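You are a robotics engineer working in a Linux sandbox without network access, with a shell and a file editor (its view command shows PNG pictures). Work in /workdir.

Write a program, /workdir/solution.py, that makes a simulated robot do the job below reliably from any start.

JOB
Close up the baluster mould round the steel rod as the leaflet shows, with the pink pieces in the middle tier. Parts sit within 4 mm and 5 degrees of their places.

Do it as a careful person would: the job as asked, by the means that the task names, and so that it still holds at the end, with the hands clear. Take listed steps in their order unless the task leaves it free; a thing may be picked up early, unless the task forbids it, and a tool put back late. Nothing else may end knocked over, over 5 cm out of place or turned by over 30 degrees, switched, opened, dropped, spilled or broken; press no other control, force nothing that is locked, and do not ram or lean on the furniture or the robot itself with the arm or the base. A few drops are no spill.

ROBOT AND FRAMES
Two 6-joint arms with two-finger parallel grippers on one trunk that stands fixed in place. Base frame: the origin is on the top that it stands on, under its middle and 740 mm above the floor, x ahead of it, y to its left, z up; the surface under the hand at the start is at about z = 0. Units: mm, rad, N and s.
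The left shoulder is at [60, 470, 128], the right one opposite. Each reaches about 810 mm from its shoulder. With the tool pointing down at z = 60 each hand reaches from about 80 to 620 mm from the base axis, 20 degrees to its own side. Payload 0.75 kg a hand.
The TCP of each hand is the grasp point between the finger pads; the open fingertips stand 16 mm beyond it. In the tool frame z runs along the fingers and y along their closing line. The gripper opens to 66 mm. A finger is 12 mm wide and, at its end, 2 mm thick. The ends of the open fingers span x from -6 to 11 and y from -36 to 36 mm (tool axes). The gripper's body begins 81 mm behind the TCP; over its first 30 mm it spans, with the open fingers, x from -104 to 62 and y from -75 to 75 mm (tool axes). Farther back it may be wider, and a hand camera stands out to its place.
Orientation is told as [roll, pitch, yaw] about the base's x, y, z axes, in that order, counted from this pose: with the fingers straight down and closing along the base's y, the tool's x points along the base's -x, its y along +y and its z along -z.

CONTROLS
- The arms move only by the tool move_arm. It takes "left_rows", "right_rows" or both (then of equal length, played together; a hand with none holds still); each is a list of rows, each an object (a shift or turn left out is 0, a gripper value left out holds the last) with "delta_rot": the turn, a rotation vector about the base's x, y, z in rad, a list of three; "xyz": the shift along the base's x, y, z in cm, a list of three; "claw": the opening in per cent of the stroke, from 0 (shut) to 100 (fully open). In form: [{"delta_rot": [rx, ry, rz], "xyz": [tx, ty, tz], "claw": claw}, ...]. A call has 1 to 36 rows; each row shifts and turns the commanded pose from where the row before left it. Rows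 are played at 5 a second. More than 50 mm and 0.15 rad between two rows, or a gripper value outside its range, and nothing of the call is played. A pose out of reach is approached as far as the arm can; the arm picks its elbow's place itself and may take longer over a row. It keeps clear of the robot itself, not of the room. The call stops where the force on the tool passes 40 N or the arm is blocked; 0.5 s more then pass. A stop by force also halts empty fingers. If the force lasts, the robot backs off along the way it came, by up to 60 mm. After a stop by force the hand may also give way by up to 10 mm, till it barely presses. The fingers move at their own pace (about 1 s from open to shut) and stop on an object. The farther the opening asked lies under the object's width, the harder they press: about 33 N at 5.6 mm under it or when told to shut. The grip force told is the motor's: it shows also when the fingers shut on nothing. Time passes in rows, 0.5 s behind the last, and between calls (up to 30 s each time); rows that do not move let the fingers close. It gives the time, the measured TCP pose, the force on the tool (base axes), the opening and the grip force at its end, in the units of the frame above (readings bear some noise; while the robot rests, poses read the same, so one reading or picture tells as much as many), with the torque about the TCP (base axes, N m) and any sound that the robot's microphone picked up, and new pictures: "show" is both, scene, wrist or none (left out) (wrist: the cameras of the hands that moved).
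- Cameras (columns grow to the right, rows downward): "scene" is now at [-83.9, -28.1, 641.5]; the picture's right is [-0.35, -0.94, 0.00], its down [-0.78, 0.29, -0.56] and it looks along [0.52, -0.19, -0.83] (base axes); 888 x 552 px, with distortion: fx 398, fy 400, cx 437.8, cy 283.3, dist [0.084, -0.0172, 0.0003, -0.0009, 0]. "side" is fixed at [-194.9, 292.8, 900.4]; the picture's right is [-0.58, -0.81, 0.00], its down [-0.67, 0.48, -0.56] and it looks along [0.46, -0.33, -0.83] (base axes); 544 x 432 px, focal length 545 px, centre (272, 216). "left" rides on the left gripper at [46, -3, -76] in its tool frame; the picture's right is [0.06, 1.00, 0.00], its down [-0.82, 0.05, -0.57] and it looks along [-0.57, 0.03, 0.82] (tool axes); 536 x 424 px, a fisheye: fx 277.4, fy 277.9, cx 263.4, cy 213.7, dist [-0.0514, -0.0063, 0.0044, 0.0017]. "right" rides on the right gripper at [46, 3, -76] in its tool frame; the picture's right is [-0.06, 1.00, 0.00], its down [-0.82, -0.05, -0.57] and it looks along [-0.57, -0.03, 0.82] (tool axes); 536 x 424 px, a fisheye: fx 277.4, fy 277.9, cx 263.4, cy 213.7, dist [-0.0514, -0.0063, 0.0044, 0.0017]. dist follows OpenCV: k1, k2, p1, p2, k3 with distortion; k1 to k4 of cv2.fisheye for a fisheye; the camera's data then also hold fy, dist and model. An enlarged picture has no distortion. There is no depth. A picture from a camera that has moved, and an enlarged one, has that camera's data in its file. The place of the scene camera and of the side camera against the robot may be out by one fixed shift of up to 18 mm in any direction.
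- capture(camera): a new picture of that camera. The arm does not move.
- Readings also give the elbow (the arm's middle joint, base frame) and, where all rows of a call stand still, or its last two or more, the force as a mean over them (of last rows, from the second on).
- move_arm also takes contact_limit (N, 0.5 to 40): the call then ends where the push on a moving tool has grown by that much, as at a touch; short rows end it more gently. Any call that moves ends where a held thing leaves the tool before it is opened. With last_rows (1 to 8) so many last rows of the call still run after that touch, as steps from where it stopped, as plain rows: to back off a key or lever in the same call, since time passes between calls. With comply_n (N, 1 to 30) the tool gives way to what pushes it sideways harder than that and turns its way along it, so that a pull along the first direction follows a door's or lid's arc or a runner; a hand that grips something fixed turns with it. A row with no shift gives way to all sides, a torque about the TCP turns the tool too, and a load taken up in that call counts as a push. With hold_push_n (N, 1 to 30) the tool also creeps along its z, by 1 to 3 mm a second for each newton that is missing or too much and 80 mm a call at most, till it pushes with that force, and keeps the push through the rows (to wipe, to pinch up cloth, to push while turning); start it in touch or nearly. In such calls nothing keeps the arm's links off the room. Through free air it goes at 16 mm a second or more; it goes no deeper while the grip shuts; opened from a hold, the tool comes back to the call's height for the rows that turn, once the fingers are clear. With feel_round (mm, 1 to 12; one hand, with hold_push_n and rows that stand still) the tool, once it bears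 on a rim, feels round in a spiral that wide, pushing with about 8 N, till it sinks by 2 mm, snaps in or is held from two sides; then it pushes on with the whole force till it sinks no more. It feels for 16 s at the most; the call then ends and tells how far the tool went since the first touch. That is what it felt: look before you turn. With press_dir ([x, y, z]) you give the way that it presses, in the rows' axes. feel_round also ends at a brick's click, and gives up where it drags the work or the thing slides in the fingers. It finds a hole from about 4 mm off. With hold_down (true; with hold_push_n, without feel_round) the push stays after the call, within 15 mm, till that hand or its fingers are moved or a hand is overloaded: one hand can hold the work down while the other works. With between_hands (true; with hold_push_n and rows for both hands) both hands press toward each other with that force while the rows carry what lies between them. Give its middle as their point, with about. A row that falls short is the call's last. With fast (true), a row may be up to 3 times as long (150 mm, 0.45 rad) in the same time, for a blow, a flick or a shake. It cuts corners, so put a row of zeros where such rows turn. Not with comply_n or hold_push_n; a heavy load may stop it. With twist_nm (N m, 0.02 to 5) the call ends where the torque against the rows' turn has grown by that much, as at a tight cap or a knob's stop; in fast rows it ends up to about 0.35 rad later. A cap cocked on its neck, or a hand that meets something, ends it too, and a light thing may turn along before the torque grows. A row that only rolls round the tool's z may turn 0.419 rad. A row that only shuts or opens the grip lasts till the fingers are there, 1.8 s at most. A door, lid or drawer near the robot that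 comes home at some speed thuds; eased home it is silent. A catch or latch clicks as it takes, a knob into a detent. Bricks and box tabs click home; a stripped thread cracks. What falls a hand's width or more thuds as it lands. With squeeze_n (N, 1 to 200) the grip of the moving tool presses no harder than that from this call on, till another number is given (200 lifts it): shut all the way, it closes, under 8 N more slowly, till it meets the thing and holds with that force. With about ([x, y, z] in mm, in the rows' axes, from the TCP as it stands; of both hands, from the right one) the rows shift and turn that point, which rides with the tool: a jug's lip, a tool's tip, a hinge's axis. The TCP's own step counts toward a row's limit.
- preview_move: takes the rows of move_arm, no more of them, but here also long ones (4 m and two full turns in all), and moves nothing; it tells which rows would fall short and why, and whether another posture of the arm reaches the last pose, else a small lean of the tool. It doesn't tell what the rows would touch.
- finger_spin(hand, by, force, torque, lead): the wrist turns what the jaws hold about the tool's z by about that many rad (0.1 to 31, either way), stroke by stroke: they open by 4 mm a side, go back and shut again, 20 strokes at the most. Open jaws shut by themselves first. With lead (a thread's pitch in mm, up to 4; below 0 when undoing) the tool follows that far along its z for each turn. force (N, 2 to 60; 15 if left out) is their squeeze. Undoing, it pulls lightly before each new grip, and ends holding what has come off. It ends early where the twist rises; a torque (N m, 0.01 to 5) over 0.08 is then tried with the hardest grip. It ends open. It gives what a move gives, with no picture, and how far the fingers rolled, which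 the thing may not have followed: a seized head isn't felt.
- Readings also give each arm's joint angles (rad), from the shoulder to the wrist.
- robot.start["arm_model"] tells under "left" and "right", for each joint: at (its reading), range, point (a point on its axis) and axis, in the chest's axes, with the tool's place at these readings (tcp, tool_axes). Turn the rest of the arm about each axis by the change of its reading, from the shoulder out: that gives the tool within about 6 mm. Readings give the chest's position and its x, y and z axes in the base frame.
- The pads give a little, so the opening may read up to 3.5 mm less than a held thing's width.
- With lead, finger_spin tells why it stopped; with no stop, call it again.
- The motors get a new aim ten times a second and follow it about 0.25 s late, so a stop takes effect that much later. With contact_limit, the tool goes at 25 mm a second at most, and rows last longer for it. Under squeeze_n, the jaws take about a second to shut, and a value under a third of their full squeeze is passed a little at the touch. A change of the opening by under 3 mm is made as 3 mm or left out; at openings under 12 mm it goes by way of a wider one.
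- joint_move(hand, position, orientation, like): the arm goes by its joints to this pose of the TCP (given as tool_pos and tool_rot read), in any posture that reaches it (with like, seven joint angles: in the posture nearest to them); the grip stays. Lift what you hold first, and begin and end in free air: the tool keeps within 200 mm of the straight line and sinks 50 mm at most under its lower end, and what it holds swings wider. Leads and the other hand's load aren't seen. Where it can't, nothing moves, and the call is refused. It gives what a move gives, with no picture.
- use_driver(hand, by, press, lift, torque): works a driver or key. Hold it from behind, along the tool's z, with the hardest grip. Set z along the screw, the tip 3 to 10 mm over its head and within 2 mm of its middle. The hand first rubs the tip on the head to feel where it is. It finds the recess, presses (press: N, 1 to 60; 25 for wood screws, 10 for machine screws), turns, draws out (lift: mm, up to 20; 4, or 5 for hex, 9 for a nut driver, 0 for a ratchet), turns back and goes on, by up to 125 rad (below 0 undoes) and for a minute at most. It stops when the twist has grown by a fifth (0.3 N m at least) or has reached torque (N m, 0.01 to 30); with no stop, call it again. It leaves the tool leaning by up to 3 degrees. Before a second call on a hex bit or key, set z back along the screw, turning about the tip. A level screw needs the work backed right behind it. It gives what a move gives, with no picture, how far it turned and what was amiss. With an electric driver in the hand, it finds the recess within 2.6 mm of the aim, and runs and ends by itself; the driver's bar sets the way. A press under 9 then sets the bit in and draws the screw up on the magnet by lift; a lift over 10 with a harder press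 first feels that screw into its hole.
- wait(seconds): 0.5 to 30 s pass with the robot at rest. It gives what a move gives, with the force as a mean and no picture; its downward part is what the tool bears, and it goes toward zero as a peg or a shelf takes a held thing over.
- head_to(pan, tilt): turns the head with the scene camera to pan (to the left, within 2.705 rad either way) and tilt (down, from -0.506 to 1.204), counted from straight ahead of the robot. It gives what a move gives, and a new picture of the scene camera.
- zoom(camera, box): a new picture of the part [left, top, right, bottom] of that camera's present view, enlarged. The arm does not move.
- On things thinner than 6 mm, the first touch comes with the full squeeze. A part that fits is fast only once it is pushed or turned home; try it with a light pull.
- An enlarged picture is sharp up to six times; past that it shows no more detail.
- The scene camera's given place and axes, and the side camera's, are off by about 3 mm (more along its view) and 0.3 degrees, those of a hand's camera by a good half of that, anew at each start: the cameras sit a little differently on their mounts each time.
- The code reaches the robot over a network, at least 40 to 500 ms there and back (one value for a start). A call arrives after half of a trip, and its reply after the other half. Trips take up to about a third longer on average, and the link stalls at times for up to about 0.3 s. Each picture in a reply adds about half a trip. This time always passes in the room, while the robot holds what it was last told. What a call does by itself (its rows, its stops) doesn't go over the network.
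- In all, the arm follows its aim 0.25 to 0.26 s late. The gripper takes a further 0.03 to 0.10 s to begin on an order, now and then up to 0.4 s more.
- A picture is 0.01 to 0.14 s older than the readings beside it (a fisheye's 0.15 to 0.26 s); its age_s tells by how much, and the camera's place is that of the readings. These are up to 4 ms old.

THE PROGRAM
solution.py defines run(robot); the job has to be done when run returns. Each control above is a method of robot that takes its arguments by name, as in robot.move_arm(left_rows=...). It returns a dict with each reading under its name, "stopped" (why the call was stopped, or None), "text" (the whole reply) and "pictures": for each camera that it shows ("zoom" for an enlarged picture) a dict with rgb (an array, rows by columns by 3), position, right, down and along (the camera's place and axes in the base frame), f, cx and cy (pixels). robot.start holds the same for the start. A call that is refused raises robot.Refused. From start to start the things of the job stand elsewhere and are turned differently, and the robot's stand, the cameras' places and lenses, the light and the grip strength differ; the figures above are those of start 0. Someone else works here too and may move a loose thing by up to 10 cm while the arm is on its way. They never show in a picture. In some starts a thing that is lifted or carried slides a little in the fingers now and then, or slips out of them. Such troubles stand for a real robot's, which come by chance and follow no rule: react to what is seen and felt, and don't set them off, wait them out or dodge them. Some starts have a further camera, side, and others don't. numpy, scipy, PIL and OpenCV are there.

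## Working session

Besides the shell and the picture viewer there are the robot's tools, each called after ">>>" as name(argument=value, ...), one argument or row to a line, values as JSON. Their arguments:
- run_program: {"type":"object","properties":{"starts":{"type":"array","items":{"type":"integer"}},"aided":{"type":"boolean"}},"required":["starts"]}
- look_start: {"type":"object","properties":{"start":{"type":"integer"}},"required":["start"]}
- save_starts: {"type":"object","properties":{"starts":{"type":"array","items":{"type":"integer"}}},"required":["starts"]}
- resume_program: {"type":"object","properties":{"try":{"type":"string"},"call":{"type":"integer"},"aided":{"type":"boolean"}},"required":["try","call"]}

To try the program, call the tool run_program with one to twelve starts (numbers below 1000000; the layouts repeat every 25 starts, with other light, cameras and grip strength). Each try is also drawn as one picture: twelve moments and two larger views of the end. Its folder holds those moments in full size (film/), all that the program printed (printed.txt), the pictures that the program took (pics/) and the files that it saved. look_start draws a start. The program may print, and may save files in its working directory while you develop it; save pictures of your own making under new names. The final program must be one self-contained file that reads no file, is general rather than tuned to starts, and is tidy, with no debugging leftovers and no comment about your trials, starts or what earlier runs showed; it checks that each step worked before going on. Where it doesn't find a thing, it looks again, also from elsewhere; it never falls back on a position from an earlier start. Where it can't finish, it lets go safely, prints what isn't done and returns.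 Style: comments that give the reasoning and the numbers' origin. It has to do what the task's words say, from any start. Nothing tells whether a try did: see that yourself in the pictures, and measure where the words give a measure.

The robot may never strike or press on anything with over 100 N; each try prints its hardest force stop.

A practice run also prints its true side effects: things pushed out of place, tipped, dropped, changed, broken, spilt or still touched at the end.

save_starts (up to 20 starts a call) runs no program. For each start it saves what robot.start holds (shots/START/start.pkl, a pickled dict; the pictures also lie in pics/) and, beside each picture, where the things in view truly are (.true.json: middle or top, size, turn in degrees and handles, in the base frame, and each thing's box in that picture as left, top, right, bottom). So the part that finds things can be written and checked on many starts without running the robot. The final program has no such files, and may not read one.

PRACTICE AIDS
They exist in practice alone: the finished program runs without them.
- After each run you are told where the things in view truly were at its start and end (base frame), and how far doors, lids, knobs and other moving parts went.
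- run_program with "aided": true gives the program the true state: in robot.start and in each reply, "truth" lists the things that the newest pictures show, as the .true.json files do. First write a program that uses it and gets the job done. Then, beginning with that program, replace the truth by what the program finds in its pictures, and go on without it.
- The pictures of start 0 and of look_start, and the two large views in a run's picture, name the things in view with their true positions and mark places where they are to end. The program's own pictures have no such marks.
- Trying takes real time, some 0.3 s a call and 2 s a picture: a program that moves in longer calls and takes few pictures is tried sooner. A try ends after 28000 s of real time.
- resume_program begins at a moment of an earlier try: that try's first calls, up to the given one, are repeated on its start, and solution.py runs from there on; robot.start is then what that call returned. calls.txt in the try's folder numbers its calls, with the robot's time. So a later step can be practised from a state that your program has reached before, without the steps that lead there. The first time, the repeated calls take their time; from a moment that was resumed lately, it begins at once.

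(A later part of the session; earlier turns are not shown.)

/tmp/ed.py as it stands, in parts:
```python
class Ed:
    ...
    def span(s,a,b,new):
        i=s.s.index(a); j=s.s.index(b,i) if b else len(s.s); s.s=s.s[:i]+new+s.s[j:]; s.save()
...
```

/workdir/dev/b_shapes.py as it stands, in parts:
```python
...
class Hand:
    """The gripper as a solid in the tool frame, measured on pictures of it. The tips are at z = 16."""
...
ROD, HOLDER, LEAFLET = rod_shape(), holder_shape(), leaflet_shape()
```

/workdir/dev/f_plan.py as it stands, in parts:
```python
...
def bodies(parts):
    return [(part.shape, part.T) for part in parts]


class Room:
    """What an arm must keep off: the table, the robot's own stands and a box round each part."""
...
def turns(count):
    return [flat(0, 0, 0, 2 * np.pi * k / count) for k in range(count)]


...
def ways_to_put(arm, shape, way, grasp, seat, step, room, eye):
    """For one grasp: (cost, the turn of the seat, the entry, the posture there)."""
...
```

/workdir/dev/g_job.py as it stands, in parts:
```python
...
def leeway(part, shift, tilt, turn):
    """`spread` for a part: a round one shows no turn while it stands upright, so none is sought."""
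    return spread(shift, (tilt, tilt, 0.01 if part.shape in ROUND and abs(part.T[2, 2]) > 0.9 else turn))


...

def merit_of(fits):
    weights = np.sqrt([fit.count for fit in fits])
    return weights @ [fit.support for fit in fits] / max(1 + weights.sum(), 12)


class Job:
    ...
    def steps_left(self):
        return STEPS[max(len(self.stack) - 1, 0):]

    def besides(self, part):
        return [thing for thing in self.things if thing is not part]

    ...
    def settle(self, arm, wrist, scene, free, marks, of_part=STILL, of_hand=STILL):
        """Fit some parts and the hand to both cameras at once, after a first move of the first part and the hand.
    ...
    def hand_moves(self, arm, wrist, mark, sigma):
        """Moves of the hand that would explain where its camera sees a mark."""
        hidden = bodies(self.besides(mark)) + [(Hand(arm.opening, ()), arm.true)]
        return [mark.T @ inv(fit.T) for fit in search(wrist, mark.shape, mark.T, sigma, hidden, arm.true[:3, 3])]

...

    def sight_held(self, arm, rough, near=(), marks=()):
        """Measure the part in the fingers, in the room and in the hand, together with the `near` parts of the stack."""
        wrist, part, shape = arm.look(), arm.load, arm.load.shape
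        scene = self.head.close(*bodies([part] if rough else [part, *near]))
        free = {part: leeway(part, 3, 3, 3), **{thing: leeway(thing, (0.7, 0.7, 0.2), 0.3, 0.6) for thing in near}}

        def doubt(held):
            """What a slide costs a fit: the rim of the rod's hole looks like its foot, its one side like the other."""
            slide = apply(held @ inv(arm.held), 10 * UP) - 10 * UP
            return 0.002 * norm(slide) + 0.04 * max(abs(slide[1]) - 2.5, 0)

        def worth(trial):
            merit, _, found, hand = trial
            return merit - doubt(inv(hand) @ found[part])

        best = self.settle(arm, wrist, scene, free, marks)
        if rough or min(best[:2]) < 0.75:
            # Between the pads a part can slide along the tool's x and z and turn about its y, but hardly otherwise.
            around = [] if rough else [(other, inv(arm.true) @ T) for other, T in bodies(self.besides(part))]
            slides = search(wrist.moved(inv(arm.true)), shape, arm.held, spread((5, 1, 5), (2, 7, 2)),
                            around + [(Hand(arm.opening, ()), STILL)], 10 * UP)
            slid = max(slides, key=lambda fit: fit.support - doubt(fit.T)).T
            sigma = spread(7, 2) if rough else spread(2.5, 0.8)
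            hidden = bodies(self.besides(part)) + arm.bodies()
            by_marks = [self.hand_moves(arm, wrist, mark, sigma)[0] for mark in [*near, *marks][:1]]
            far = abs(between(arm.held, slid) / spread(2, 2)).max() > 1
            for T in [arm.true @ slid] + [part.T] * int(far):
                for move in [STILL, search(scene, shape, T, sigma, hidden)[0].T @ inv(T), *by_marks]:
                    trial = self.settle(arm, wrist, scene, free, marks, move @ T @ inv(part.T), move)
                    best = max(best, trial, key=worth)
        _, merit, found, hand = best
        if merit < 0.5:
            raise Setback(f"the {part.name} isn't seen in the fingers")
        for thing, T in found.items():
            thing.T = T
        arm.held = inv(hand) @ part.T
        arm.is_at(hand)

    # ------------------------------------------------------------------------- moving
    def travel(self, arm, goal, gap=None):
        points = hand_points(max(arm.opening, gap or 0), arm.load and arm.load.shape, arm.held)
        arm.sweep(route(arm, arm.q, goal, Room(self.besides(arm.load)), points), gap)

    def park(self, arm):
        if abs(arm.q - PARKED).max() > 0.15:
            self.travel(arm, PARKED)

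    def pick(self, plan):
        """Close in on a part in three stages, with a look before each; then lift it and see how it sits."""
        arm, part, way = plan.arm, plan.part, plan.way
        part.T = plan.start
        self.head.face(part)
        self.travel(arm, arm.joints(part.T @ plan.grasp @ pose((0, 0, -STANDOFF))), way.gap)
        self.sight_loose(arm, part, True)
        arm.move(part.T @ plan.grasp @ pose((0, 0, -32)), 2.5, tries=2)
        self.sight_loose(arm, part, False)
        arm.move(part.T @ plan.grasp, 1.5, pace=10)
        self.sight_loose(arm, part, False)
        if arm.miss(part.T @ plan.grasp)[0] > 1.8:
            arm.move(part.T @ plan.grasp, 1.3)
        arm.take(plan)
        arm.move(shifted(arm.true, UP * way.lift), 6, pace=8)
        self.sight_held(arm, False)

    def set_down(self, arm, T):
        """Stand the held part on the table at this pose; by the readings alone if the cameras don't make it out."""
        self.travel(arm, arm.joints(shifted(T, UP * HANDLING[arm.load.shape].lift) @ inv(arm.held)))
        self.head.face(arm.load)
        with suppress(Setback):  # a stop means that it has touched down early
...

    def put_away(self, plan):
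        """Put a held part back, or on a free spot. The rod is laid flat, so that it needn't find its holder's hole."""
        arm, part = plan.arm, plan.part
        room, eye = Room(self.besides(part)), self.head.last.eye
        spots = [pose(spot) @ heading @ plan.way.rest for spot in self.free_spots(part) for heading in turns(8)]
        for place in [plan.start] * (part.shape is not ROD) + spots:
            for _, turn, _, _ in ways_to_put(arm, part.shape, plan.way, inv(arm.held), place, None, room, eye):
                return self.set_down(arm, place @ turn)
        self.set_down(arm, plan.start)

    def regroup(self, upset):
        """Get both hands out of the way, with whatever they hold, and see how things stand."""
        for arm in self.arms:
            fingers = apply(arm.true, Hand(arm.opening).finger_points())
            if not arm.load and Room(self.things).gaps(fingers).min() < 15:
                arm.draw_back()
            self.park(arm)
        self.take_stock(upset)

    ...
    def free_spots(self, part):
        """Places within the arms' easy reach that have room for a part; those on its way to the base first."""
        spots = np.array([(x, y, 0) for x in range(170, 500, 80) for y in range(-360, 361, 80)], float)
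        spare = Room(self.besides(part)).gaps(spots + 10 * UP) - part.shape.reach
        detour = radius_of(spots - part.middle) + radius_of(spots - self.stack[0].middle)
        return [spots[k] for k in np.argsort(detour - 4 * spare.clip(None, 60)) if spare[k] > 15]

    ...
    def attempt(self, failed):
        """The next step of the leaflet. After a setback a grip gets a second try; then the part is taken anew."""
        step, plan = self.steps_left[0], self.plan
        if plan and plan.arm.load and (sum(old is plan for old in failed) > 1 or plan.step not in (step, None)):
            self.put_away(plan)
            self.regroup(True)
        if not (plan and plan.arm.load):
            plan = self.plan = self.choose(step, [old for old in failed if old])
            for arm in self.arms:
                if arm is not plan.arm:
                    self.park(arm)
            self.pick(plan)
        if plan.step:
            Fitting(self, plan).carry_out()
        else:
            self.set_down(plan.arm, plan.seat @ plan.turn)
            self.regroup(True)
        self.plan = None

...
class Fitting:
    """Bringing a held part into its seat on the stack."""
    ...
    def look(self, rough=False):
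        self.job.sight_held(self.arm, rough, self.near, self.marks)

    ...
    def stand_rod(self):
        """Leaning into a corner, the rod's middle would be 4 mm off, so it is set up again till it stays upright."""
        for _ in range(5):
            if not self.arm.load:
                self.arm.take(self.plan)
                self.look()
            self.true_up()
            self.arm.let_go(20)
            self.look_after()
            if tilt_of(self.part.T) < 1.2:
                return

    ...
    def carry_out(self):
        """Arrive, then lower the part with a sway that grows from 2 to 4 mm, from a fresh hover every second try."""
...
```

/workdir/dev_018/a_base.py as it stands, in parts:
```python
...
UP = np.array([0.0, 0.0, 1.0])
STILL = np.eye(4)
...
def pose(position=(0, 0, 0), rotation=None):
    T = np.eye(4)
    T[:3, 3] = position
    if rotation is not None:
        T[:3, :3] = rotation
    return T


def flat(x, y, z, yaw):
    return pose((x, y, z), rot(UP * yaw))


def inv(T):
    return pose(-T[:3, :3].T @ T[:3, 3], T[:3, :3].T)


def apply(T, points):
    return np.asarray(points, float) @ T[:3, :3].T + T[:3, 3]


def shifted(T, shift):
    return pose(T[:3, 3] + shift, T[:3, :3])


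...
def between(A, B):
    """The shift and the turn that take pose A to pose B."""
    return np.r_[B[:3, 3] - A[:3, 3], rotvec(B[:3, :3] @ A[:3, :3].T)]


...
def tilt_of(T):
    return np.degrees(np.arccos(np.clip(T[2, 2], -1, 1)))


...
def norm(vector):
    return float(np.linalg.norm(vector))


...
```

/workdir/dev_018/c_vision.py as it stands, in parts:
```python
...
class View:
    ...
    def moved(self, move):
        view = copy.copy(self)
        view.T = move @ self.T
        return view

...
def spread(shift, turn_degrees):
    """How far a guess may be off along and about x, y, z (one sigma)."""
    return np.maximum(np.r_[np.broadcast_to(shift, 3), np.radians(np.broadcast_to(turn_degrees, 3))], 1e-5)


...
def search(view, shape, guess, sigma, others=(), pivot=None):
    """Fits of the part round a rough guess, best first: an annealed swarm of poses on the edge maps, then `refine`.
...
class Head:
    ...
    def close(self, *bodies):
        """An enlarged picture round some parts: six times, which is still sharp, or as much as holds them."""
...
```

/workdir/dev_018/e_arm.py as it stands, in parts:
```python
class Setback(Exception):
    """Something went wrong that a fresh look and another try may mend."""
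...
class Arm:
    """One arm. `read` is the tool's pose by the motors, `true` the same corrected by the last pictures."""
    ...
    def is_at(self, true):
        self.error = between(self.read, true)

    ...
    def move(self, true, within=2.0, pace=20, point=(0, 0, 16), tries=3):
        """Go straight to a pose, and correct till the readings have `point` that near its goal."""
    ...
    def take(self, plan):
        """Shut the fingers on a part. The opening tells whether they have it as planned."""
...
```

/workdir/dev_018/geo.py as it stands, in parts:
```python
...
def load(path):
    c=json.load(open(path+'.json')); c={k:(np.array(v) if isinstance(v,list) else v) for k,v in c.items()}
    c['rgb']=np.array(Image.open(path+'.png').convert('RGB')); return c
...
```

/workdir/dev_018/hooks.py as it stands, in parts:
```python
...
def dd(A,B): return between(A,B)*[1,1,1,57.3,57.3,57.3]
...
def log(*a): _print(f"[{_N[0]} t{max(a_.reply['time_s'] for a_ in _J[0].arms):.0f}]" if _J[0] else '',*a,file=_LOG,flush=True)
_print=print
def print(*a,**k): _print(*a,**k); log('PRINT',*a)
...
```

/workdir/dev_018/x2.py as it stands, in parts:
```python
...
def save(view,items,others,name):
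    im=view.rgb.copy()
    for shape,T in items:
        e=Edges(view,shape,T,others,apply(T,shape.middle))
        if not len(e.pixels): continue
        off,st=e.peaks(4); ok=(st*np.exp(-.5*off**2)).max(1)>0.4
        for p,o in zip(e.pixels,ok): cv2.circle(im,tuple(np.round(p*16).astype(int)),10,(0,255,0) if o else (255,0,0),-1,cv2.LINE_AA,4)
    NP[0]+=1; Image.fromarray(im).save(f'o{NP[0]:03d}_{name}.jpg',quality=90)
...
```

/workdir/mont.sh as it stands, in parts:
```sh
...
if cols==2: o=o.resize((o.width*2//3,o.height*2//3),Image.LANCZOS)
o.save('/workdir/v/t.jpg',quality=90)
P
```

```bash
cd /workdir; cat dev/tools.py; cat > /tmp/s1.py <<'E'
exec(open('/workdir/dev/tools.py').read()); exec(open('/workdir/dev/replay.txt').read())
run,cp=sys.argv[1],int(sys.argv[2])
job,plan=state(run,cp); job.plan=plan
class Stop(Exception): pass
def cf(self,p): self.robot.preview_move(); return True
Arm.can_follow=cf
def sh(self,arm,rough,near=(),marks=()):
    wrist,part=arm.look(),arm.load; scene=self.head.close(*bodies([part] if rough else [part,*near]))
    free={part:leeway(part,3,3,3)}
    hand=STILL
    if marks: hand=self.hand_moves(arm,wrist,marks[0],spread(7,2))[0]
    for s in range(-12,61,3):
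        mv=hand@part.T@pose((0,0,-s))@inv(part.T)
        m,own,found,h=self.settle(arm,wrist,scene,free,marks,mv,hand)
        _print(s,f'{m:.2f} {own:.2f}',' '.join(f'{f.support*100:.0f}/{f.count}' for f in _S['fits']),(inv(arm.held)@inv(h)@found[part])[:3,3],dd(arm.true,h))
    for s in range(0,61,20):
        fits=search(wrist.moved(inv(arm.true)),ROD,arm.held@pose((0,0,-s)),spread((5,1,5),(2,7,2)),[(Hand(arm.opening,()),STILL)],10*UP)
        _print('search',s,[(round(f.support,2),dd(STILL,inv(arm.held)@f.T)[:3]) for f in fits])
    raise Stop
Job.sight_held=sh
try: (Fitting(job,plan).carry_out() if plan else job.attempt([]))
except Stop: pass
E
python3 /tmp/s1.py 020_start59 27; python3 /tmp/s1.py 020_start59 60
```

```text
import sys,json,glob,time
from PIL import Image
for f in sorted(glob.glob('/workdir/dev/[a-z]_*.py')): exec(compile(open(f).read(),f,'exec'))
np.set_printoptions(precision=2,suppress=True,linewidth=200)
def load(path):
    c=json.load(open(path+'.json')); c={k:(np.array(v) if isinstance(v,list) else v) for k,v in c.items()}
    c['rgb']=np.array(Image.open(path+'.png').convert('RGB')); return c
def draw(view,items,others=(),k=1,gamma=1.0):
    im=(255*(view.rgb/255.)**gamma).astype(np.uint8)
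    im=cv2.resize(im,None,fx=k,fy=k,interpolation=cv2.INTER_CUBIC)
    for shape,T in items:
        e=Edges(view,shape,T,[o for o in list(others)+list(items) if o[1] is not T],apply(T,shape.middle))
        if not len(e.pixels): continue
        off,st=e.peaks(4); ok=(st*np.exp(-.5*off**2)).max(1)>0.4
        for p,o in zip(e.pixels,ok): cv2.circle(im,tuple(np.round(((p+.5)*k-.5)*16).astype(int)),16,(0,255,0) if o else (255,0,0),-1,cv2.LINE_AA,4)
    return im
def sheet(ims,path,cols=2,scale=1):
    h=max(i.shape[0] for i in ims); w=max(i.shape[1] for i in ims); rows=(len(ims)+cols-1)//cols
    o=np.zeros((h*rows,w*cols,3),np.uint8)
    for k,i in enumerate(ims): o[h*(k//cols):h*(k//cols)+i.shape[0],w*(k%cols):w*(k%cols)+i.shape[1]]=i
    if scale!=1: o=cv2.resize(o,None,fx=scale,fy=scale,interpolation=cv2.INTER_AREA)
    Image.fromarray(o).save(path)
def ps(T): return f"{T[:3,3]} rot{np.degrees(Rotation.from_matrix(T[:3,:3]).as_euler('ZYX')[::-1])}"
-12 0.39 0.39 65/156 18/218 [2.  0.9 7.4] [ 2.1 -0.3  3.6 -0.1 -0.3 -0. ]
-9 0.39 0.39 66/160 18/218 [1.5 0.8 4.2] [ 1.7  0.3  3.2 -0.3 -0.2 -0. ]
-6 0.39 0.39 67/162 18/217 [0.6 0.8 1.9] [ 0.9  0.5  1.9 -0.1  0.  -0. ]
-3 0.40 0.40 68/164 19/218 [ 0.2  0.7 -0.4] [0.7 0.4 1.5 0.  0.3 0. ]
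0 0.40 0.40 67/165 18/217 [ 0.3  0.7 -1.6] [ 1.2  0.6  1.1  0.   0.1 -0. ]
3 0.42 0.42 68/178 21/218 [  1.    0.5 -11.1] [ 0.   1.1  2.5 -0.2  0.1  0. ]
6 0.42 0.42 68/182 21/217 [  1.4   0.5 -12.7] [ 0.9  0.9  3.2 -0.2  0.2 -0. ]
9 0.41 0.41 66/187 22/217 [  1.5   0.5 -13.3] [1.5 0.8 2.9 0.  0.2 0. ]
12 0.41 0.41 65/194 21/217 [  1.3   0.4 -15. ] [ 1.3  0.9  1.8 -0.   0.3  0. ]
15 0.41 0.41 64/195 22/218 [  0.6   0.4 -16. ] [0.8 0.8 0.1 0.4 0.1 0. ]
18 0.42 0.42 65/195 23/217 [ -0.    0.4 -17.6] [1.3 0.5 0.3 0.6 1.  0. ]
21 0.44 0.44 68/195 24/217 [  0.9   0.4 -21. ] [2.  1.1 1.4 0.1 0.5 0. ]
24 0.45 0.45 70/197 24/218 [  0.6   0.3 -26.3] [2.1 1.1 2.7 0.2 0.6 0. ]
27 0.45 0.45 71/192 23/217 [  0.4   0.3 -26.5] [1.8 0.8 0.8 0.4 0.7 0. ]
30 0.53 0.53 81/184 30/218 [ -1.2   0.2 -32.7] [1.7 0.  2.1 0.9 2.1 0. ]
33 0.53 0.53 80/188 32/218 [  0.4   0.2 -32.7] [ 1.4 -0.4  0.3  0.7  1.3  0. ]
36 0.51 0.51 76/179 31/215 [  0.7   0.  -35.1] [ 2.1  1.8  0.8 -0.1  0.9  0. ]
39 0.49 0.49 76/175 26/198 [  1.5  -0.1 -37.9] [ 1.5  2.1  0.2 -0.4  0.2 -0. ]
42 0.49 0.49 76/174 26/198 [  1.2  -0.1 -38.5] [ 2.2  2.1 -0.2 -0.3  0.4 -0. ]
45 0.48 0.48 76/172 25/193 [  1.6  -0.2 -41. ] [ 0.2  1.5 -2.8 -0.2 -0.1 -0. ]
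48 0.48 0.48 76/166 25/190 [  1.5  -0.3 -47.1] [ 1.4  1.7  0.2 -0.2  0.2 -0. ]
51 0.48 0.48 77/165 25/188 [  1.6  -0.3 -47.4] [ 1.1  1.5 -1.5 -0.1  0.2 -0. ]
54 0.48 0.48 78/155 25/185 [  1.5  -0.4 -55.8] [2.5 1.4 2.9 0.  0.6 0. ]
57 0.48 0.48 78/155 24/181 [  1.7  -0.4 -55.9] [1.2 1.1 0.  0.  0.2 0. ]
60 0.49 0.49 79/154 26/178 [  2.   -0.4 -57.5] [-0.1  1.  -2.2 -0.  -0.1 -0. ]
search 0 [(0.65, array([ 4.1,  0.6, -8.1])), (0.63, array([ 5.1,  0.5, -7.5])), (0.63, array([ 5. ,  0.5, -7.5])), (0.59, array([ 3.1,  1. , -2.5]))]
search 20 [(0.81, array([  2.7,   0. , -29.9])), (0.8, array([  4. ,   0.1, -27.9])), (0.8, array([  4. ,   0.1, -27.9])), (0.63, array([  4.4,   0.7, -21.3]))]
search 40 [(0.81, array([ -2.7,   0.2, -33.5])), (0.81, array([ -2.7,   0.2, -33.5])), (0.81, array([ -2.4,   0.2, -33.4])), (0.76, array([  2.4,  -0.1, -37.7]))]
search 60 [(0.78, array([  1.2,  -0.4, -56. ])), (0.78, array([  1.6,  -0.4, -56. ])), (0.77, array([  1.1,  -0.4, -56.2])), (0.77, array([  1.8,  -0.4, -57.2]))]
-12 0.62 0.45 66/152 30/207 92/229 [-0.4  2.6 11.9] [ 3.4 -0.6  1.   1.   1.6 -0.4]
-9 0.63 0.47 67/155 32/220 92/231 [-0.5  2.6  7.6] [ 3.5 -0.7  0.9  1.   1.7 -0.4]
-6 0.63 0.47 69/157 32/219 93/233 [-0.8  2.6  5.2] [ 2.9 -0.1  1.   0.9  1.4 -0.2]
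-3 0.63 0.48 69/160 33/220 93/233 [-0.9  2.6  3. ] [ 3.  -0.   0.9  0.8  1.5 -0.2]
0 0.73 0.62 70/163 60/214 92/233 [-1.4  2.6 -1.7] [ 3.2  0.   0.9  0.8  1.6 -0.3]
3 0.73 0.63 70/164 60/215 92/233 [-1.5  2.6 -2.3] [ 3.4 -0.   0.8  0.8  1.6 -0.3]
6 0.74 0.65 72/169 63/214 93/233 [-1.6  2.6 -7.2] [ 3.1  0.1  0.9  0.7  1.5 -0.2]
9 0.74 0.64 72/169 62/213 93/233 [-1.6  2.6 -8.4] [ 3.2  0.1  0.9  0.8  1.6 -0.2]
12 0.72 0.63 68/196 63/215 90/233 [ -2.    2.6 -15.7] [ 4.7  0.2  0.9  0.7  2.1 -0.5]
15 0.75 0.65 69/195 66/217 93/233 [ -2.    2.5 -16.1] [ 3.   0.5  0.8  0.6  1.5 -0.2]
18 0.73 0.65 70/195 65/214 89/233 [ -2.    2.6 -19.6] [ 5.3 -0.4  0.9  0.9  2.3 -0.7]
21 0.76 0.67 74/197 65/217 93/233 [ -2.3   2.5 -23.9] [ 3.   0.8  0.9  0.6  1.5 -0.2]
24 0.75 0.66 73/198 65/215 93/232 [ -2.2   2.5 -24. ] [ 3.   0.7  0.9  0.6  1.5 -0.2]
27 0.75 0.67 74/194 65/217 92/230 [ -2.1   2.5 -30.1] [ 4.1 -0.3  0.9  0.9  1.9 -0.4]
30 0.81 0.75 84/190 72/217 92/230 [ -2.6   2.5 -33.4] [ 3.7  0.3  1.2  0.8  1.7 -0.4]
33 0.83 0.78 83/190 79/214 93/230 [ -2.7   2.4 -33.2] [ 2.2  1.1  1.2  0.5  1.1 -0.1]
36 0.83 0.78 83/191 79/214 93/230 [ -2.7   2.4 -33.3] [ 2.2  1.1  1.1  0.5  1.1 -0.1]
39 0.80 0.73 76/179 76/198 93/230 [ -2.6   2.4 -38.3] [ 2.2  1.   0.9  0.5  1.2 -0. ]
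42 0.80 0.73 75/177 75/195 93/231 [ -2.6   2.4 -40.2] [2.  1.3 0.9 0.4 1.1 0. ]
45 0.79 0.72 74/178 75/197 93/230 [ -2.6   2.4 -41.5] [ 2.7  0.8  0.9  0.5  1.4 -0.1]
48 0.78 0.70 75/165 70/186 93/230 [ -2.9   2.4 -50.6] [ 2.5  1.   1.   0.5  1.3 -0.1]
51 0.78 0.70 74/166 70/185 93/230 [ -2.8   2.4 -51. ] [ 2.7  0.9  0.9  0.5  1.4 -0.1]
54 0.78 0.70 76/163 70/185 93/230 [ -2.9   2.4 -53.7] [ 2.4  1.1  0.9  0.4  1.3 -0.1]
57 0.79 0.70 77/160 70/183 93/230 [ -2.9   2.4 -55.7] [ 2.7  0.8  0.9  0.5  1.4 -0.1]
60 0.79 0.71 76/156 72/178 93/231 [ -2.9   2.3 -58.5] [ 2.2  1.3  0.9  0.4  1.2 -0. ]
search 0 [(0.66, array([ 1. ,  2.8, -0.6])), (0.64, array([1.2, 2.8, 0.6])), (0.62, array([ 2. ,  2.9, -3.4])), (0.62, array([ 2. ,  2.9, -3.4]))]
search 20 [(0.69, array([ -1.4,   2.8, -15.8])), (0.69, array([ -1.5,   2.8, -15.9])), (0.69, array([ -1.4,   2.8, -15.8])), (0.65, array([  7.2,   3. , -15. ]))]
search 40 [(0.84, array([ -3.7,   2.4, -33.7])), (0.84, array([ -3.9,   2.4, -33.7])), (0.84, array([ -3.9,   2.4, -33.7])), (0.69, array([ -4. ,   2.7, -35.8]))]
search 60 [(0.78, array([ -5.5,   2.3, -57.7])), (0.77, array([ -5.3,   2.3, -57.8])), (0.76, array([ -6.3,   2.3, -68. ])), (0.75, array([ -5.7,   2.3, -51.9]))]
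```

```bash
cd /workdir; for s in 62 78 26 30 31 32 50; do echo == $s; awk '/PLACE rod/{f=1} f{print} /PLACED rod/{exit}' runs/020_start$s/log.txt | grep -E "REST|PLACED|PRINT" | cut -c1-190; done; cat /tmp/rod.py | head -30; for s in 30 31 32; do grep -B4 -A3 "setback" runs/020_start$s/log.txt | grep -v "cand " | cut -c1-200; done
```

```text
== 62
[66 t94]   see x9 1.1s m0.84 88/164 77/211 91/327 dh [ 0.3 -0.4  0.1  0.2  0.2 -0.3] REST[0.1 0.2 0. ][ 1.1 -0.1  0. ]
[69 t99]   see x9 1.1s m0.88 92/192 83/211 94/345 dh [-0.2  0.5  0.  -0.4 -0.1  0.4] REST[-0.2  0.2  0.1][ 1.3 -1.1 -0. ]
[69 t99] PLACED rod [-0.2  0.2  0.1] [ 1.3 -1.1 -0. ]
== 78
[59 t88]   see x9 1.0s m0.83 83/156 84/203 86/338 dh [ 0.9 -0.5 -0.2  0.   0.6 -0.4] REST[0.4 0.3 0.3][0.4 0.1 0. ]
[62 t93]   see x9 1.2s m0.85 84/190 84/211 92/414 dh [-0.1  0.2 -0.3 -0.2 -0.1  0.3] REST[0.3 0.4 0.2][ 0.4  0.2 -0. ]
[62 t93] PLACED rod [0.3 0.4 0.2] [ 0.4  0.2 -0. ]
== 26
[68 t119]   see x9 1.0s m0.85 85/150 84/191 89/321 dh [ 0.  -0.1 -0.  -0.   0.1 -0. ] REST[-0.2 -0.3  0.2][-2.   0.7  0. ]
[81 t136]   see x9 1.0s m0.83 83/150 83/190 89/318 dh [ 0.3  0.  -0.1 -0.   0.1 -0. ] REST[-0.   0.3  0. ][-0.3  0.1 -0. ]
[84 t141]   see x9 1.1s m0.83 78/190 84/211 90/376 dh [-0.4  0.4 -0.2 -0.2 -0.   0.2] REST[0.  0.3 0.1][-0.3  0.  -0. ]
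[84 t141] PLACED rod [0.  0.3 0.1] [-0.3  0.  -0. ]
== 30
[65 t94]   see x9 1.0s m0.86 86/166 88/204 90/309 dh [-0.  -0.1 -0.2  0.  -0.   0. ] REST[-0.4 -0.  -0. ][-0. -0. -0.]
[68 t100]   see x9 1.1s m0.85 87/191 79/211 94/359 dh [ 0.4  0.3 -0.2 -0.2  0.3 -0.1] REST[-0.2 -0.1  0.1][-0. -0. -0.]
[68 t100] PLACED rod [-0.2 -0.1  0.1] [-0. -0. -0.]
== 31
[64 t106]   see x9 1.1s m0.82 78/156 86/202 86/335 dh [ 0.6 -0.1 -0.3  0.   0.3 -0.2] REST[0.1 0.2 0.2][0.3 0.1 0. ]
[67 t112]   see x9 1.0s m0.81 76/191 88/211 84/400 dh [-0.5  0.4  0.4 -0.1 -0.1  0.3] REST[0.2 0.2 0.2][ 0.2  0.1 -0. ]
[67 t112] PLACED rod [0.2 0.2 0.2] [ 0.2  0.1 -0. ]
== 32
[61 t96]   see x9 1.1s m0.84 79/166 90/198 89/309 dh [ 0.6 -0.3 -0.2  0.2  0.3 -0.2] REST[ 0.3 -0.2  0.1][-0.7 -1.9  0. ]
[68 t105]   see x9 1.1s m0.86 84/166 90/199 89/306 dh [ 1.  -0.6 -0.2  0.1  0.4 -0.3] REST[0.3 0.1 0.1][0.1 0.1 0. ]
[71 t110]   see x9 1.0s m0.86 80/192 90/211 91/363 dh [ 0.1  0.5 -0.3 -0.1 -0.1  0.5] REST[0.1 0.1 0.1][0.  0.1 0. ]
[71 t110] PLACED rod [0.1 0.1 0.1] [0.  0.1 0. ]
== 50
[66 t100]   see x9 1.1s m0.86 92/152 84/194 88/313 dh [ 0.5 -0.1  0.2  0.   0.3 -0.3] REST[-0.1  0.2 -0.2][ 1.2  1.3 -0. ]
[73 t107]   see x9 1.1s m0.86 89/150 85/192 89/311 dh [ 0.2 -0.5 -0.3  0.   0.1 -0.1] REST[-0.2  0.   0. ][-0.2  0.1  0. ]
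[76 t112]   see x9 1.0s m0.88 87/191 88/211 93/392 dh [-0.4  1.1 -0.3 -0.3 -0.1  0.1] REST[-0.2  0.1  0.1][-0.3  0.1  0. ]
[76 t112] PLACED rod [-0.2  0.1  0.1] [-0.3  0.1  0. ]
exec(open('/workdir/dev/tools.py').read()); exec(open('/workdir/dev/replay.txt').read())
import re
rn=sys.argv[1]; d='/workdir/runs/'+rn
R,P=pictures(d); cps=sorted(int(f[-7:-3]) for f in glob.glob(d+'/cp*.gz'))
marks={int(m.group(1)):m.group(2) for m in re.finditer(r'\[(\d+) t\d+\] (PLACED? [a-z 0-9]+)',open(d+'/log.txt').read())}
out=[]; cur=None
for k in sorted(P):
    cp=max([c for c in cps if c<k],default=None)
    if cp is None or not P[k] or not P[k].endswith('zoom'): continue
    if cp!=cur: job,plan=state(rn,cp); cur=cp
    if plan is None or len(job.stack)<2: continue
    v=View(load(P[k]),job.head.frame,job.head.grey); foot=job.stack[1].T[:3,3]; hid=bodies(job.stack[:1]+job.stack[2:])
    best=None
    for a in (-2,0,2):
        for b in (-2,0,2):
            T=pose(foot,rot(np.radians([-b,a,0])))
            (mv,),(f,)=refine([(v,ROD,T,hid,(1,))],foot,spread(0.01,(1,1,0.01))); f.T=mv@T
            if best is None or f.support>best.support: best=f
    if best.count>25 and best.support>0.55: out.append(f'{k}:{best.T[0,2]*57.3:.1f},{best.T[1,2]*57.3:.1f}')
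    if k in marks: out.append('<'+marks[k][7:].strip()+'>\n')
print(rn,' '.join(out))
[287 t512]   travel right miss [ 0.4 -0.8 -2.1] q [-0.47, -0.11, 2.25, 0.41, 1.23, 0.91]
[289 t512]   see x11 2.5s m0.86 80/301 91/543 92/126 0/0 dh [-1.3  1.6  0.1  0.5  0.4  0.2] off[ -1.  -29.6  66.5   0.8   1.    0.4] moved[-0.1  0.1  0. ]
[290 t517]   move 1 [0.9 0.1]
[292 t518]   see x11 2.4s m0.16 7/282 7/543 76/42 0/0 dh [ 0.2 -0.5  4.8 -0.2  1.2  0.2] off[  4.9 -11.4  34.3  -0.3   1.3   0.2] moved[-5.6 -1.5 -0. ]
[292 t518] PRINT setback: the frame isn't where it should be
[293 t527]   travel right miss [-0.4 -0.2  0.7] q [-0.0, -0.15, 1.57, 0.0, 1.72, -0.0]
[297 t527]   there? frame False 0.04/543
[251 t476]   see x1 0.2s m0.76 65/247 88/414 78/137 0/0 dh [ 0.8  0.9 -0.2 -0.1  0.  -0. ] off[-1.  15.7 28.9 -0.1 -0.3 -0.1] moved[-0.1  0.  -0. ]
[253 t480]   move 2 [0.6 0.1]
[255 t481]   see x1 0.2s m0.80 80/201 87/326 76/143 0/0 dh [ 0.1  0.1 -0.3  0.   0.1 -0. ] off[-0.2 -0.3  0.1  0.   0.   0. ] moved[-0.1  0.  -0. ]
[256 t484]   grip 43.3
[257 t486] PRINT setback: it left the fingers
[258 t490]   move 1 [13.1  1.4]
[259 t496]   travel left miss [ 2.  -1.3 12.2] q [0.01, -0.12, 1.51, -0.02, 1.78, 0.01]
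[267 t496] TRACE pink half lost [316.2 -89.3  80. ] r[ 0.   0.  90.3]
[83 t129]   travel left miss [ 1.7 -2.9  5.4] q [-1.07, 0.17, 1.85, -0.46, 0.74, -2.23]
[85 t130]   see x11 3.2s m0.80 75/284 82/394 72/79 94/263 dh [ 1.5 -3.5  4.8 -1.2 -0.6 -0.5] off[ 7.5 28.7 76.1 -2.1 -0.3 -0.6] moved[-0.1  0.   0. ]
[87 t136]   move 2 [1.4 0.2]
[89 t137]   see x11 3.1s m0.29 5/233 1/395 75/40 90/116 dh [-0.7  0.3  0.3 -0.4 -0.1 -0.3] off[-1.9 16.9 27.2 -0.2  0.   0.3] moved[ 1.6 -0.  -0.7]
[89 t137] PRINT setback: the white half isn't where it should be
[90 t147]   travel left miss [-1.8  1.7  2.3] q [-0.0, -0.16, 1.57, 0.01, 1.72, -0.01]
[95 t147]   there? white half False 0.01/394
```

```bash
cd /workdir; grep -n "slides = search" dev/g_job.py; cat > /tmp/e11.py <<'E'
exec(open('/workdir/dev/ed.txt').read())
g=Ed('g_job.py')
g.rep('''        if rough or min(best[:2]) < 0.75:
            # Between the pads a part can slide along the tool's x and z and turn about its y, but hardly otherwise.
            around = [] if rough else [(other, inv(arm.true) @ T) for other, T in bodies(self.besides(part))]
            slides = search(wrist.moved(inv(arm.true)), shape, arm.held, spread((5, 1, 5), (2, 7, 2)),
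                            around + [(Hand(arm.opening, ()), STILL)], 10 * UP)
''','''        if rough or shape is ROD or min(best[:2]) < 0.75:
            # Between the pads a part can slide along the tool's x and z and turn about its y, but hardly otherwise.
            # The rod can run a long way down through them, and only its two ends show that.
            around = [] if rough else [(other, inv(arm.true) @ T) for other, T in bodies(self.besides(part))]
            runs = -np.sign(part.T[2, 2]) * np.arange(0, 81 if shape is ROD else 1, 16)
            slides = [fit for run in runs
                      for fit in search(wrist.moved(inv(arm.true)), shape, arm.held @ pose(UP * run),
                                        spread((5, 1, 5), (2, 7, 2)), around + [(Hand(arm.opening, ()), STILL)], 10 * UP)]
''')
g.rep('''        arm.take(plan)
        arm.move(shifted(arm.true, UP * way.lift), 6, pace=8)
        self.sight_held(arm, False)
''','''        arm.take(plan)
        clear = part.bottom + way.lift
        for _ in range(3):  # further, if it slides down in the fingers meanwhile
            arm.move(shifted(arm.true, UP * (clear - part.bottom)), 6, pace=8)
            self.sight_held(arm, False)
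            if part.bottom > clear - 18:
                return
''')
g.span('    def put_away(self, plan):','    def regroup','''    def put_away(self, plan):
        """Put a held part back, or on a free spot. The rod goes back in its holder only if it can't be laid flat."""
        arm, part, back = plan.arm, plan.part, plan.start
        room, eye = Room(self.besides(part)), self.head.last.eye
        spots = [pose(spot) @ heading @ plan.way.rest for spot in self.free_spots(part) for heading in turns(8)]
        for place in [back] * (part.shape is not ROD) + spots:
            for _, turn, _, _ in ways_to_put(arm, part.shape, plan.way, inv(arm.held), place, None, room, eye):
                return self.set_down(arm, place @ turn)
        for holder in self.others:
            if holder.shape is HOLDER and part.shape is ROD and abs(back[2, 2]) > 0.9:
                back = shifted(back, (holder.middle - apply(back, ROD.middle)) * [1, 1, 0])
        self.set_down(arm, back)

''')
g.rep('''        """The next step of the leaflet. After a setback a grip gets a second try; then the part is taken anew."""
        step, plan = self.steps_left[0], self.plan
        if plan and plan.arm.load and (sum(old is plan for old in failed) > 1 or plan.step not in (step, None)):
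''','''        """The next step of the leaflet. After two setbacks with one grip the part is taken anew."""
        step, plan = self.steps_left[0], self.plan
        patience = 5 if step.shape is ROD else 2  # the rod is hard to put down
        if plan and plan.arm.load and (sum(old is plan for old in failed) >= patience or plan.step not in (step, None)):
''')
g.rep("if tilt_of(self.part.T) < 1.2:","if tilt_of(self.part.T) < 0.8:  # twice what the cameras are off by")
E
python3 /tmp/e11.py; awk 'length>120{print FILENAME": "FNR": "length}' dev/[a-z]_*.py
cat > /tmp/s2.py <<'E'
exec(open('/workdir/dev/tools.py').read()); exec(open('/workdir/dev/replay.txt').read())
run,cp,last=sys.argv[1],int(sys.argv[2]),int(sys.argv[3])
job,plan=state(run,cp); job.plan=plan
class Stop(Exception): pass
def cf(self,p): self.robot.preview_move(); return True
Arm.can_follow=cf
_s=Job.sight_held
def sh(self,*a,**k):
    r=_s(self,*a,**k)
    if _N[0]>=last: raise Stop
Job.sight_held=sh
try: (Fitting(job,plan).carry_out() if plan else job.attempt([]))
except Stop: pass
except Exception as e: _print(repr(e))
_print(''.join(l[:210]+'\n'*(len(l)>210) for l in open('/tmp/rp/log.txt') if ' in[' in l))
E
python3 /tmp/s2.py 020_start59 27 46; python3 /tmp/s2.py 020_start59 60 63
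```

```text
289:            slides = search(wrist.moved(inv(arm.true)), shape, arm.held, spread((5, 1, 5), (2, 7, 2)),
dev/g_job.py: 293: 122
[46 t65]   see x5 4.4s m0.60 80/180 46/232 dh [-3.9  5.3 -3.9 -3.7 -0.1 -0.1] in[ 5.9 -2.9 23.1  1.4  4.4 -0.4]

[63 t83]   see x7 4.3s m0.84 83/190 80/217 95/232 dh [ 2.1  1.1  1.2  0.5  1.1 -0.1] in[-0.  -3.1 29.4  0.4 -1.4 -0.9] OFF[-6.5 -0.1 20.2][-0.5  2.1  0.8]
```

```bash
cd /workdir; cat > /tmp/s3.py <<'E'
src=open('/tmp/s2.py').read().replace("try: (Fitting","""_se=search
def search(view,shape,guess,*a):
    r=_se(view,shape,guess,*a)
    if _N[0]>=last: _print('S',[(round(f.support,2),f.count,dd(guess,f.T)) for f in r[:2]])
    return r
_st=Job.settle
def st(self,arm,*a):
    r=_st(self,arm,*a)
    if _N[0]>=last: _print('T',round(r[0],2),' '.join(f'{f.support*100:.0f}/{f.count}' for f in _S['fits']),dd(arm.true,r[3]),dd(arm.held,inv(r[3])@r[2][arm.load]))
    return r
Job.settle=st
try: (Fitting""")
exec(src)
Image.open('/tmp/rp/o%04d.jpg'%last).save('/workdir/v/t.jpg')
E
python3 /tmp/s3.py 020_start59 27 46
```

```text
T 0.4 67/165 18/217 [ 1.2  0.6  1.1  0.   0.1 -0. ] [ 1.2 -0.7  1.  -0.8  0.5  0.6]
S [(0.65, 187, array([ 8.4, -0.5,  3.6, -1.3,  2.7,  0. ])), (0.63, 193, array([ 8.7, -0.4,  2.5, -1.1,  4.9,  0.5]))]
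S [(0.8, 180, array([10.7, -0. ,  6.2, -1.2,  4.6,  0.4])), (0.72, 184, array([ 8.2, -0.2,  1.7, -1.1,  4.7,  0.5]))]
S [(0.81, 183, array([-1. , -0.2,  2.6, -0.9, -1.7,  0.4])), (0.81, 183, array([-1. , -0.2,  2.6, -0.9, -1.7,  0.5]))]
S [(0.77, 159, array([ 5.1,  0.3,  1.4, -0.8,  2.5,  0.7])), (0.76, 164, array([ 1. ,  0.3, -1.2, -0.9,  1.4,  0.7]))]
S [(0.78, 148, array([ 1.8,  0.5,  0.1, -0.8,  1.1,  0.7])), (0.78, 150, array([-0.1,  0.5, -2.6, -0.8,  1.3,  0.7]))]
S [(0.79, 149, array([ 0. ,  0.8,  2.5, -0.8, -0.6,  0.7])), (0.79, 149, array([ 0.1,  0.8,  2.4, -0.8, -0.5,  0.7]))]
S [(0.45, 229, array([-4. , -3. , -3.3, -3.9, -0.1, -0.2])), (0.45, 229, array([-4. , -3. , -3.3, -3.9, -0.1, -0.2]))]
T 0.42 80/184 11/231 [ 0.2  0.8  1.1 -0.3 -0.3 -0. ] [20.8  0.  19.7 -1.2  3.8  0.3]
T 0.6 80/180 46/232 [-3.9  5.3 -3.9 -3.7 -0.1 -0.1] [21.   0.1 18.7 -1.2  4.4  0.4]
S [(0.3, 214, array([-4.1,  0.9, -5.3, -0.5, -0.2,  0. ])), (0.3, 214, array([-4.1,  0.9, -5.3, -0.5, -0.2, -0. ]))]
T 0.4 67/165 18/217 [ 1.2  0.6  1.1  0.   0.1 -0. ] [ 1.2 -0.7  1.  -0.8  0.5  0.6]
T 0.47 68/165 32/222 [-2.5  1.  -3.5 -0.3  0.7  0. ] [ 1.2 -0.7  1.2 -0.7  0.1  0.6]
[46 t65]   see x5 4.4s m0.60 80/180 46/232 dh [-3.9  5.3 -3.9 -3.7 -0.1 -0.1] in[ 5.9 -2.9 23.1  1.4  4.4 -0.4]
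```

View /workdir/v/t.jpg

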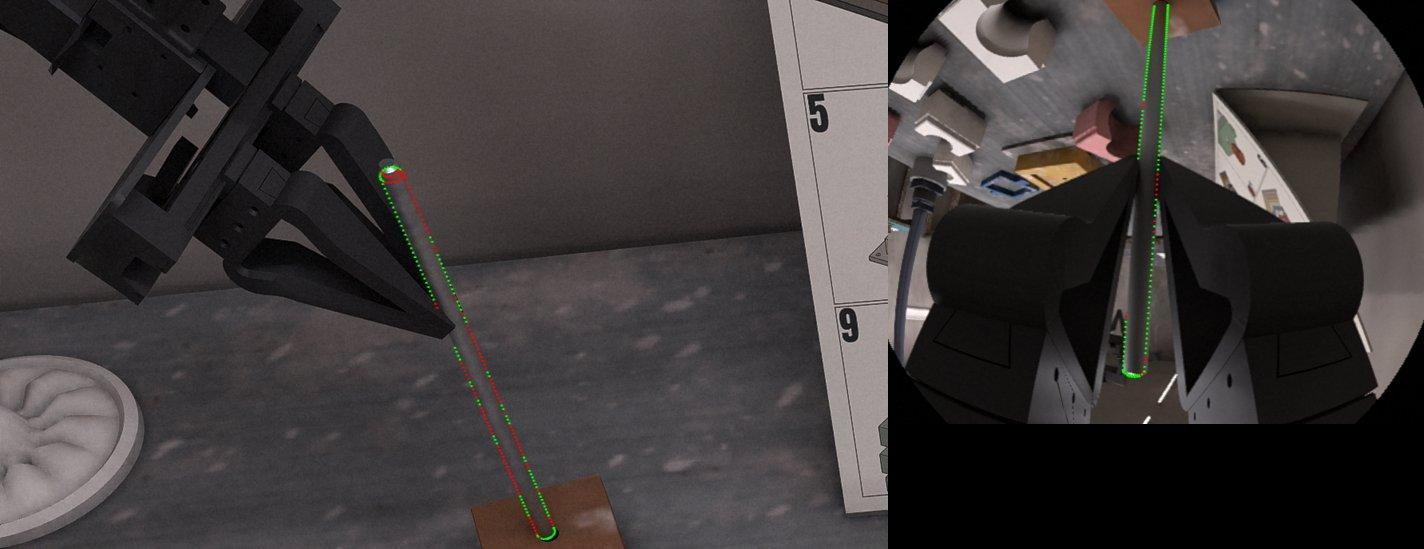

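```bash
cd /workdir; cat > /tmp/e12.py <<'E'
exec(open('/workdir/dev/ed.txt').read())
g=Ed('g_job.py')
g.span('    def sight_held(self','    # ------------------------------------------------------------------------- moving','''    def slides(self, arm, wrist, rough):
        """The likeliest poses of the held part in the hand, by the hand's camera alone.

        Between the pads a part can slide along the tool's x and z and turn about its y, but hardly otherwise.
        The rod can also run a long way down through them, which only its two ends show.
        """
        def worth(fit):
            return fit.support - doubt(fit.T, arm.held)

        part, view, play = arm.load, wrist.moved(inv(arm.true)), spread((5, 1, 5), (2, 7, 2))
        hidden = [] if rough else [(shape, inv(arm.true) @ T) for shape, T in bodies(self.besides(part))]
        hidden.append((Hand(arm.opening, ()), STILL))
        runs = -np.sign(part.T[2, 2]) * np.arange(0, 81 if part.shape is ROD else 1, 16)
        fits = [max(search(view, part.shape, arm.held @ pose(UP * run), play, hidden, 10 * UP), key=worth)
                for run in runs]
        fits.sort(key=worth, reverse=True)
        return [fit.T for fit in fits[:2] if worth(fit) > worth(fits[0]) - 0.05]

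    def sight_held(self, arm, rough, near=(), marks=()):
        """Measure the part in the fingers, in the room and in the hand, together with the `near` parts of the stack."""
        def worth(trial):
            merit, _, found, hand = trial
            return merit - doubt(inv(hand) @ found[part], arm.held)

        wrist, part, shape = arm.look(), arm.load, arm.load.shape
        scene = self.head.close(*bodies([part] if rough else [part, *near]))
        free = {part: leeway(part, 3, 3, 3), **{thing: leeway(thing, (0.7, 0.7, 0.2), 0.3, 0.6) for thing in near}}
        best = self.settle(arm, wrist, scene, free, marks)
        if rough or shape is ROD or min(best[:2]) < 0.75:
            slides = self.slides(arm, wrist, rough)
            sigma = spread(7, 2) if rough else spread(2.5, 0.8)
            hidden = bodies(self.besides(part)) + arm.bodies()
            by_marks = [self.hand_moves(arm, wrist, mark, sigma)[0] for mark in [*near, *marks][:1]]
            far = abs(between(arm.held, slides[0]) / spread(2, 2)).max() > 1
            for T in [arm.true @ slid for slid in slides] + [part.T] * int(far):
                for move in [STILL, search(scene, shape, T, sigma, hidden)[0].T @ inv(T), *by_marks]:
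                    trial = self.settle(arm, wrist, scene, free, marks, move @ T @ inv(part.T), move)
                    best = max(best, trial, key=worth)
        _, merit, found, hand = best
        if merit < (0.4 if shape is ROD else 0.5):
            raise Setback(f"the {part.name} isn't seen in the fingers")
        for thing, T in found.items():
            thing.T = T
        arm.held = inv(hand) @ part.T
        arm.is_at(hand)

''')
g.rep('''def merit_of(fits):''','''def doubt(held, before):
    """What a slide in the fingers costs a fit. The rim of the rod's hole looks like its foot, one side like the other."""
    slide = apply(held @ inv(before), 10 * UP) - 10 * UP
    return 0.002 * norm(slide) + 0.04 * max(abs(slide[1]) - 2.5, 0)


def merit_of(fits):''')
g.rep('"""What a slide in the fingers costs a fit. The rim of the rod\'s hole looks like its foot, one side like the other."""','"""What a slide in the hand costs a fit: the rim of the rod\'s hole looks like its foot, one side like the other."""')
E
python3 /tmp/e12.py; awk 'length>120{print FILENAME": "FNR": "length}' dev/[a-z]_*.py
python3 /tmp/s2.py 020_start59 27 46; python3 /tmp/s2.py 020_start59 60 63
cat > /tmp/s4.py <<'E'
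# replay the rod's fitting of a run; compare with its log
import sys,re,glob,subprocess
for run in sys.argv[1:]:
    L=open(f'/workdir/runs/{run}/log.txt').read().split('\n')
    i=next(k for k,l in enumerate(L) if 'PLACE rod' in l); cp=int(re.match(r'\[(\d+)',L[i]).group(1))
    j=next(k for k in range(i,len(L)) if 'REST' in L[k])
    old=[l for l in L[i:j] if ' in[' in l]; last=int(re.match(r'\[(\d+)',old[-1]).group(1))
    new=[l for l in subprocess.run(['python3','/tmp/s2.py',run,str(cp),str(last)],capture_output=True,text=True).stdout.split('\n') if ' in[' in l]
    f=lambda l:re.match(r'\[(\d+)',l).group(1)+' '+re.search(r'm\d\.\d+',l).group(0)+' '+' '.join(re.search(r'in\[([^\]]*)\]',l).group(1).split()[:3])
    print(run,'|'.join(map(f,old))); print(' '*len(run),'|'.join(map(f,new)))
E
python3 /tmp/s4.py 020_start62 020_start78 020_start26 020_start30 020_start31 020_start32 020_start50
```

```text
[46 t65]   see x7 4.9s m0.61 81/188 47/210 dh [ 0.1  0.8 -0.5  1.3  0.5 -0. ] in[-0.9 -2.7 29.4  1.2 -1.8 -0.2]

[63 t83]   see x10 5.3s m0.84 83/190 80/217 95/232 dh [ 2.1  1.1  1.2  0.5  1.1 -0.1] in[-0.  -3.1 29.4  0.4 -1.4 -0.9] OFF[-6.5 -0.1 20.2][-0.5  2.1  0.8]

020_start62 50 m0.83 -0.5 2. 0.1|54 m0.89 -0.6 2. 0.2|59 m0.88 -0.6 1.8 0.1|62 m0.88 -0.5 2. 0.5
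            50 m0.83 -0.5 2. 0.1|54 m0.89 -0.6 2. 0.2|59 m0.88 -0.7 1.8 0.2|62 m0.88 -0.5 2. 0.5
020_start78 45 m0.85 0.4 2. 0.1|48 m0.82 0.3 1.9 -0.|52 m0.85 1.2 2. -2.5|55 m0.84 1.3 1.9 -2.6
            45 m0.85 0.4 2. 0.1|48 m0.82 0.3 1.9 -0.|52 m0.85 1.2 2. -2.5|55 m0.85 1.3 1.9 -2.6
020_start26 48 m0.88 -2.3 1.5 -0.3|52 m0.86 -2.2 1.4 0.2|58 m0.85 -1.4 1.3 -0.7|61 m0.85 -1.3 1.2 -1.3|64 m0.83 -1.3 1.6 -1.2
            48 m0.88 -2.3 1.5 -0.3|52 m0.86 -2.3 1.4 0.3|58 m0.85 -1.4 1.3 -0.7|61 m0.85 -1.3 1.2 -1.3|64 m0.83 -1.3 1.6 -1.2
020_start30 48 m0.85 -0.9 1.9 -0.8|51 m0.85 -1.3 1.8 0.3|55 m0.85 -0.3 1.8 -0.8|58 m0.83 0.1 2. -0.6|61 m0.84 -0.4 1.8 -0.5
            48 m0.85 -0.9 1.9 -0.8|51 m0.86 -1.3 1.8 0.3|55 m0.85 -0.2 1.8 -0.8|58 m0.83 0.2 2. -0.6|61 m0.84 -0.6 1.8 -0.2
020_start31 51 m0.86 -0.9 -0.7 1.2|56 m0.84 -0.1 -0.9 1.5|60 m0.83 0.8 -0.8 0.3
            51 m0.86 -0.9 -0.7 1.2|56 m0.84 -0.1 -0.9 1.5|60 m0.83 0.8 -0.9 0.3
020_start32 45 m0.85 -0.7 0.5 -1.7|50 m0.87 -0.2 0.5 -1.5|54 m0.85 0.5 0.5 -2.4|57 m0.85 0.5 0.4 -2.4
            45 m0.85 -0.7 0.5 -1.7|50 m0.87 -0.1 0.6 -1.5|54 m0.84 0.5 0.5 -2.4|57 m0.85 0.3 0.4 -2.2
020_start50 47 m0.85 -1.8 -1.8 -0.7|54 m0.85 -1.2 -1.9 -0.2|57 m0.86 -1.3 -2.2 0.|62 m0.85 -1.1 -1.8 -0.8
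            47 m0.85 -1.8 -1.8 -0.7|54 m0.85 -1.2 -1.9 -0.2|57 m0.86 -1.3 -2.2 0.|62 m0.85 -1.1 -1.8 -0.8
```

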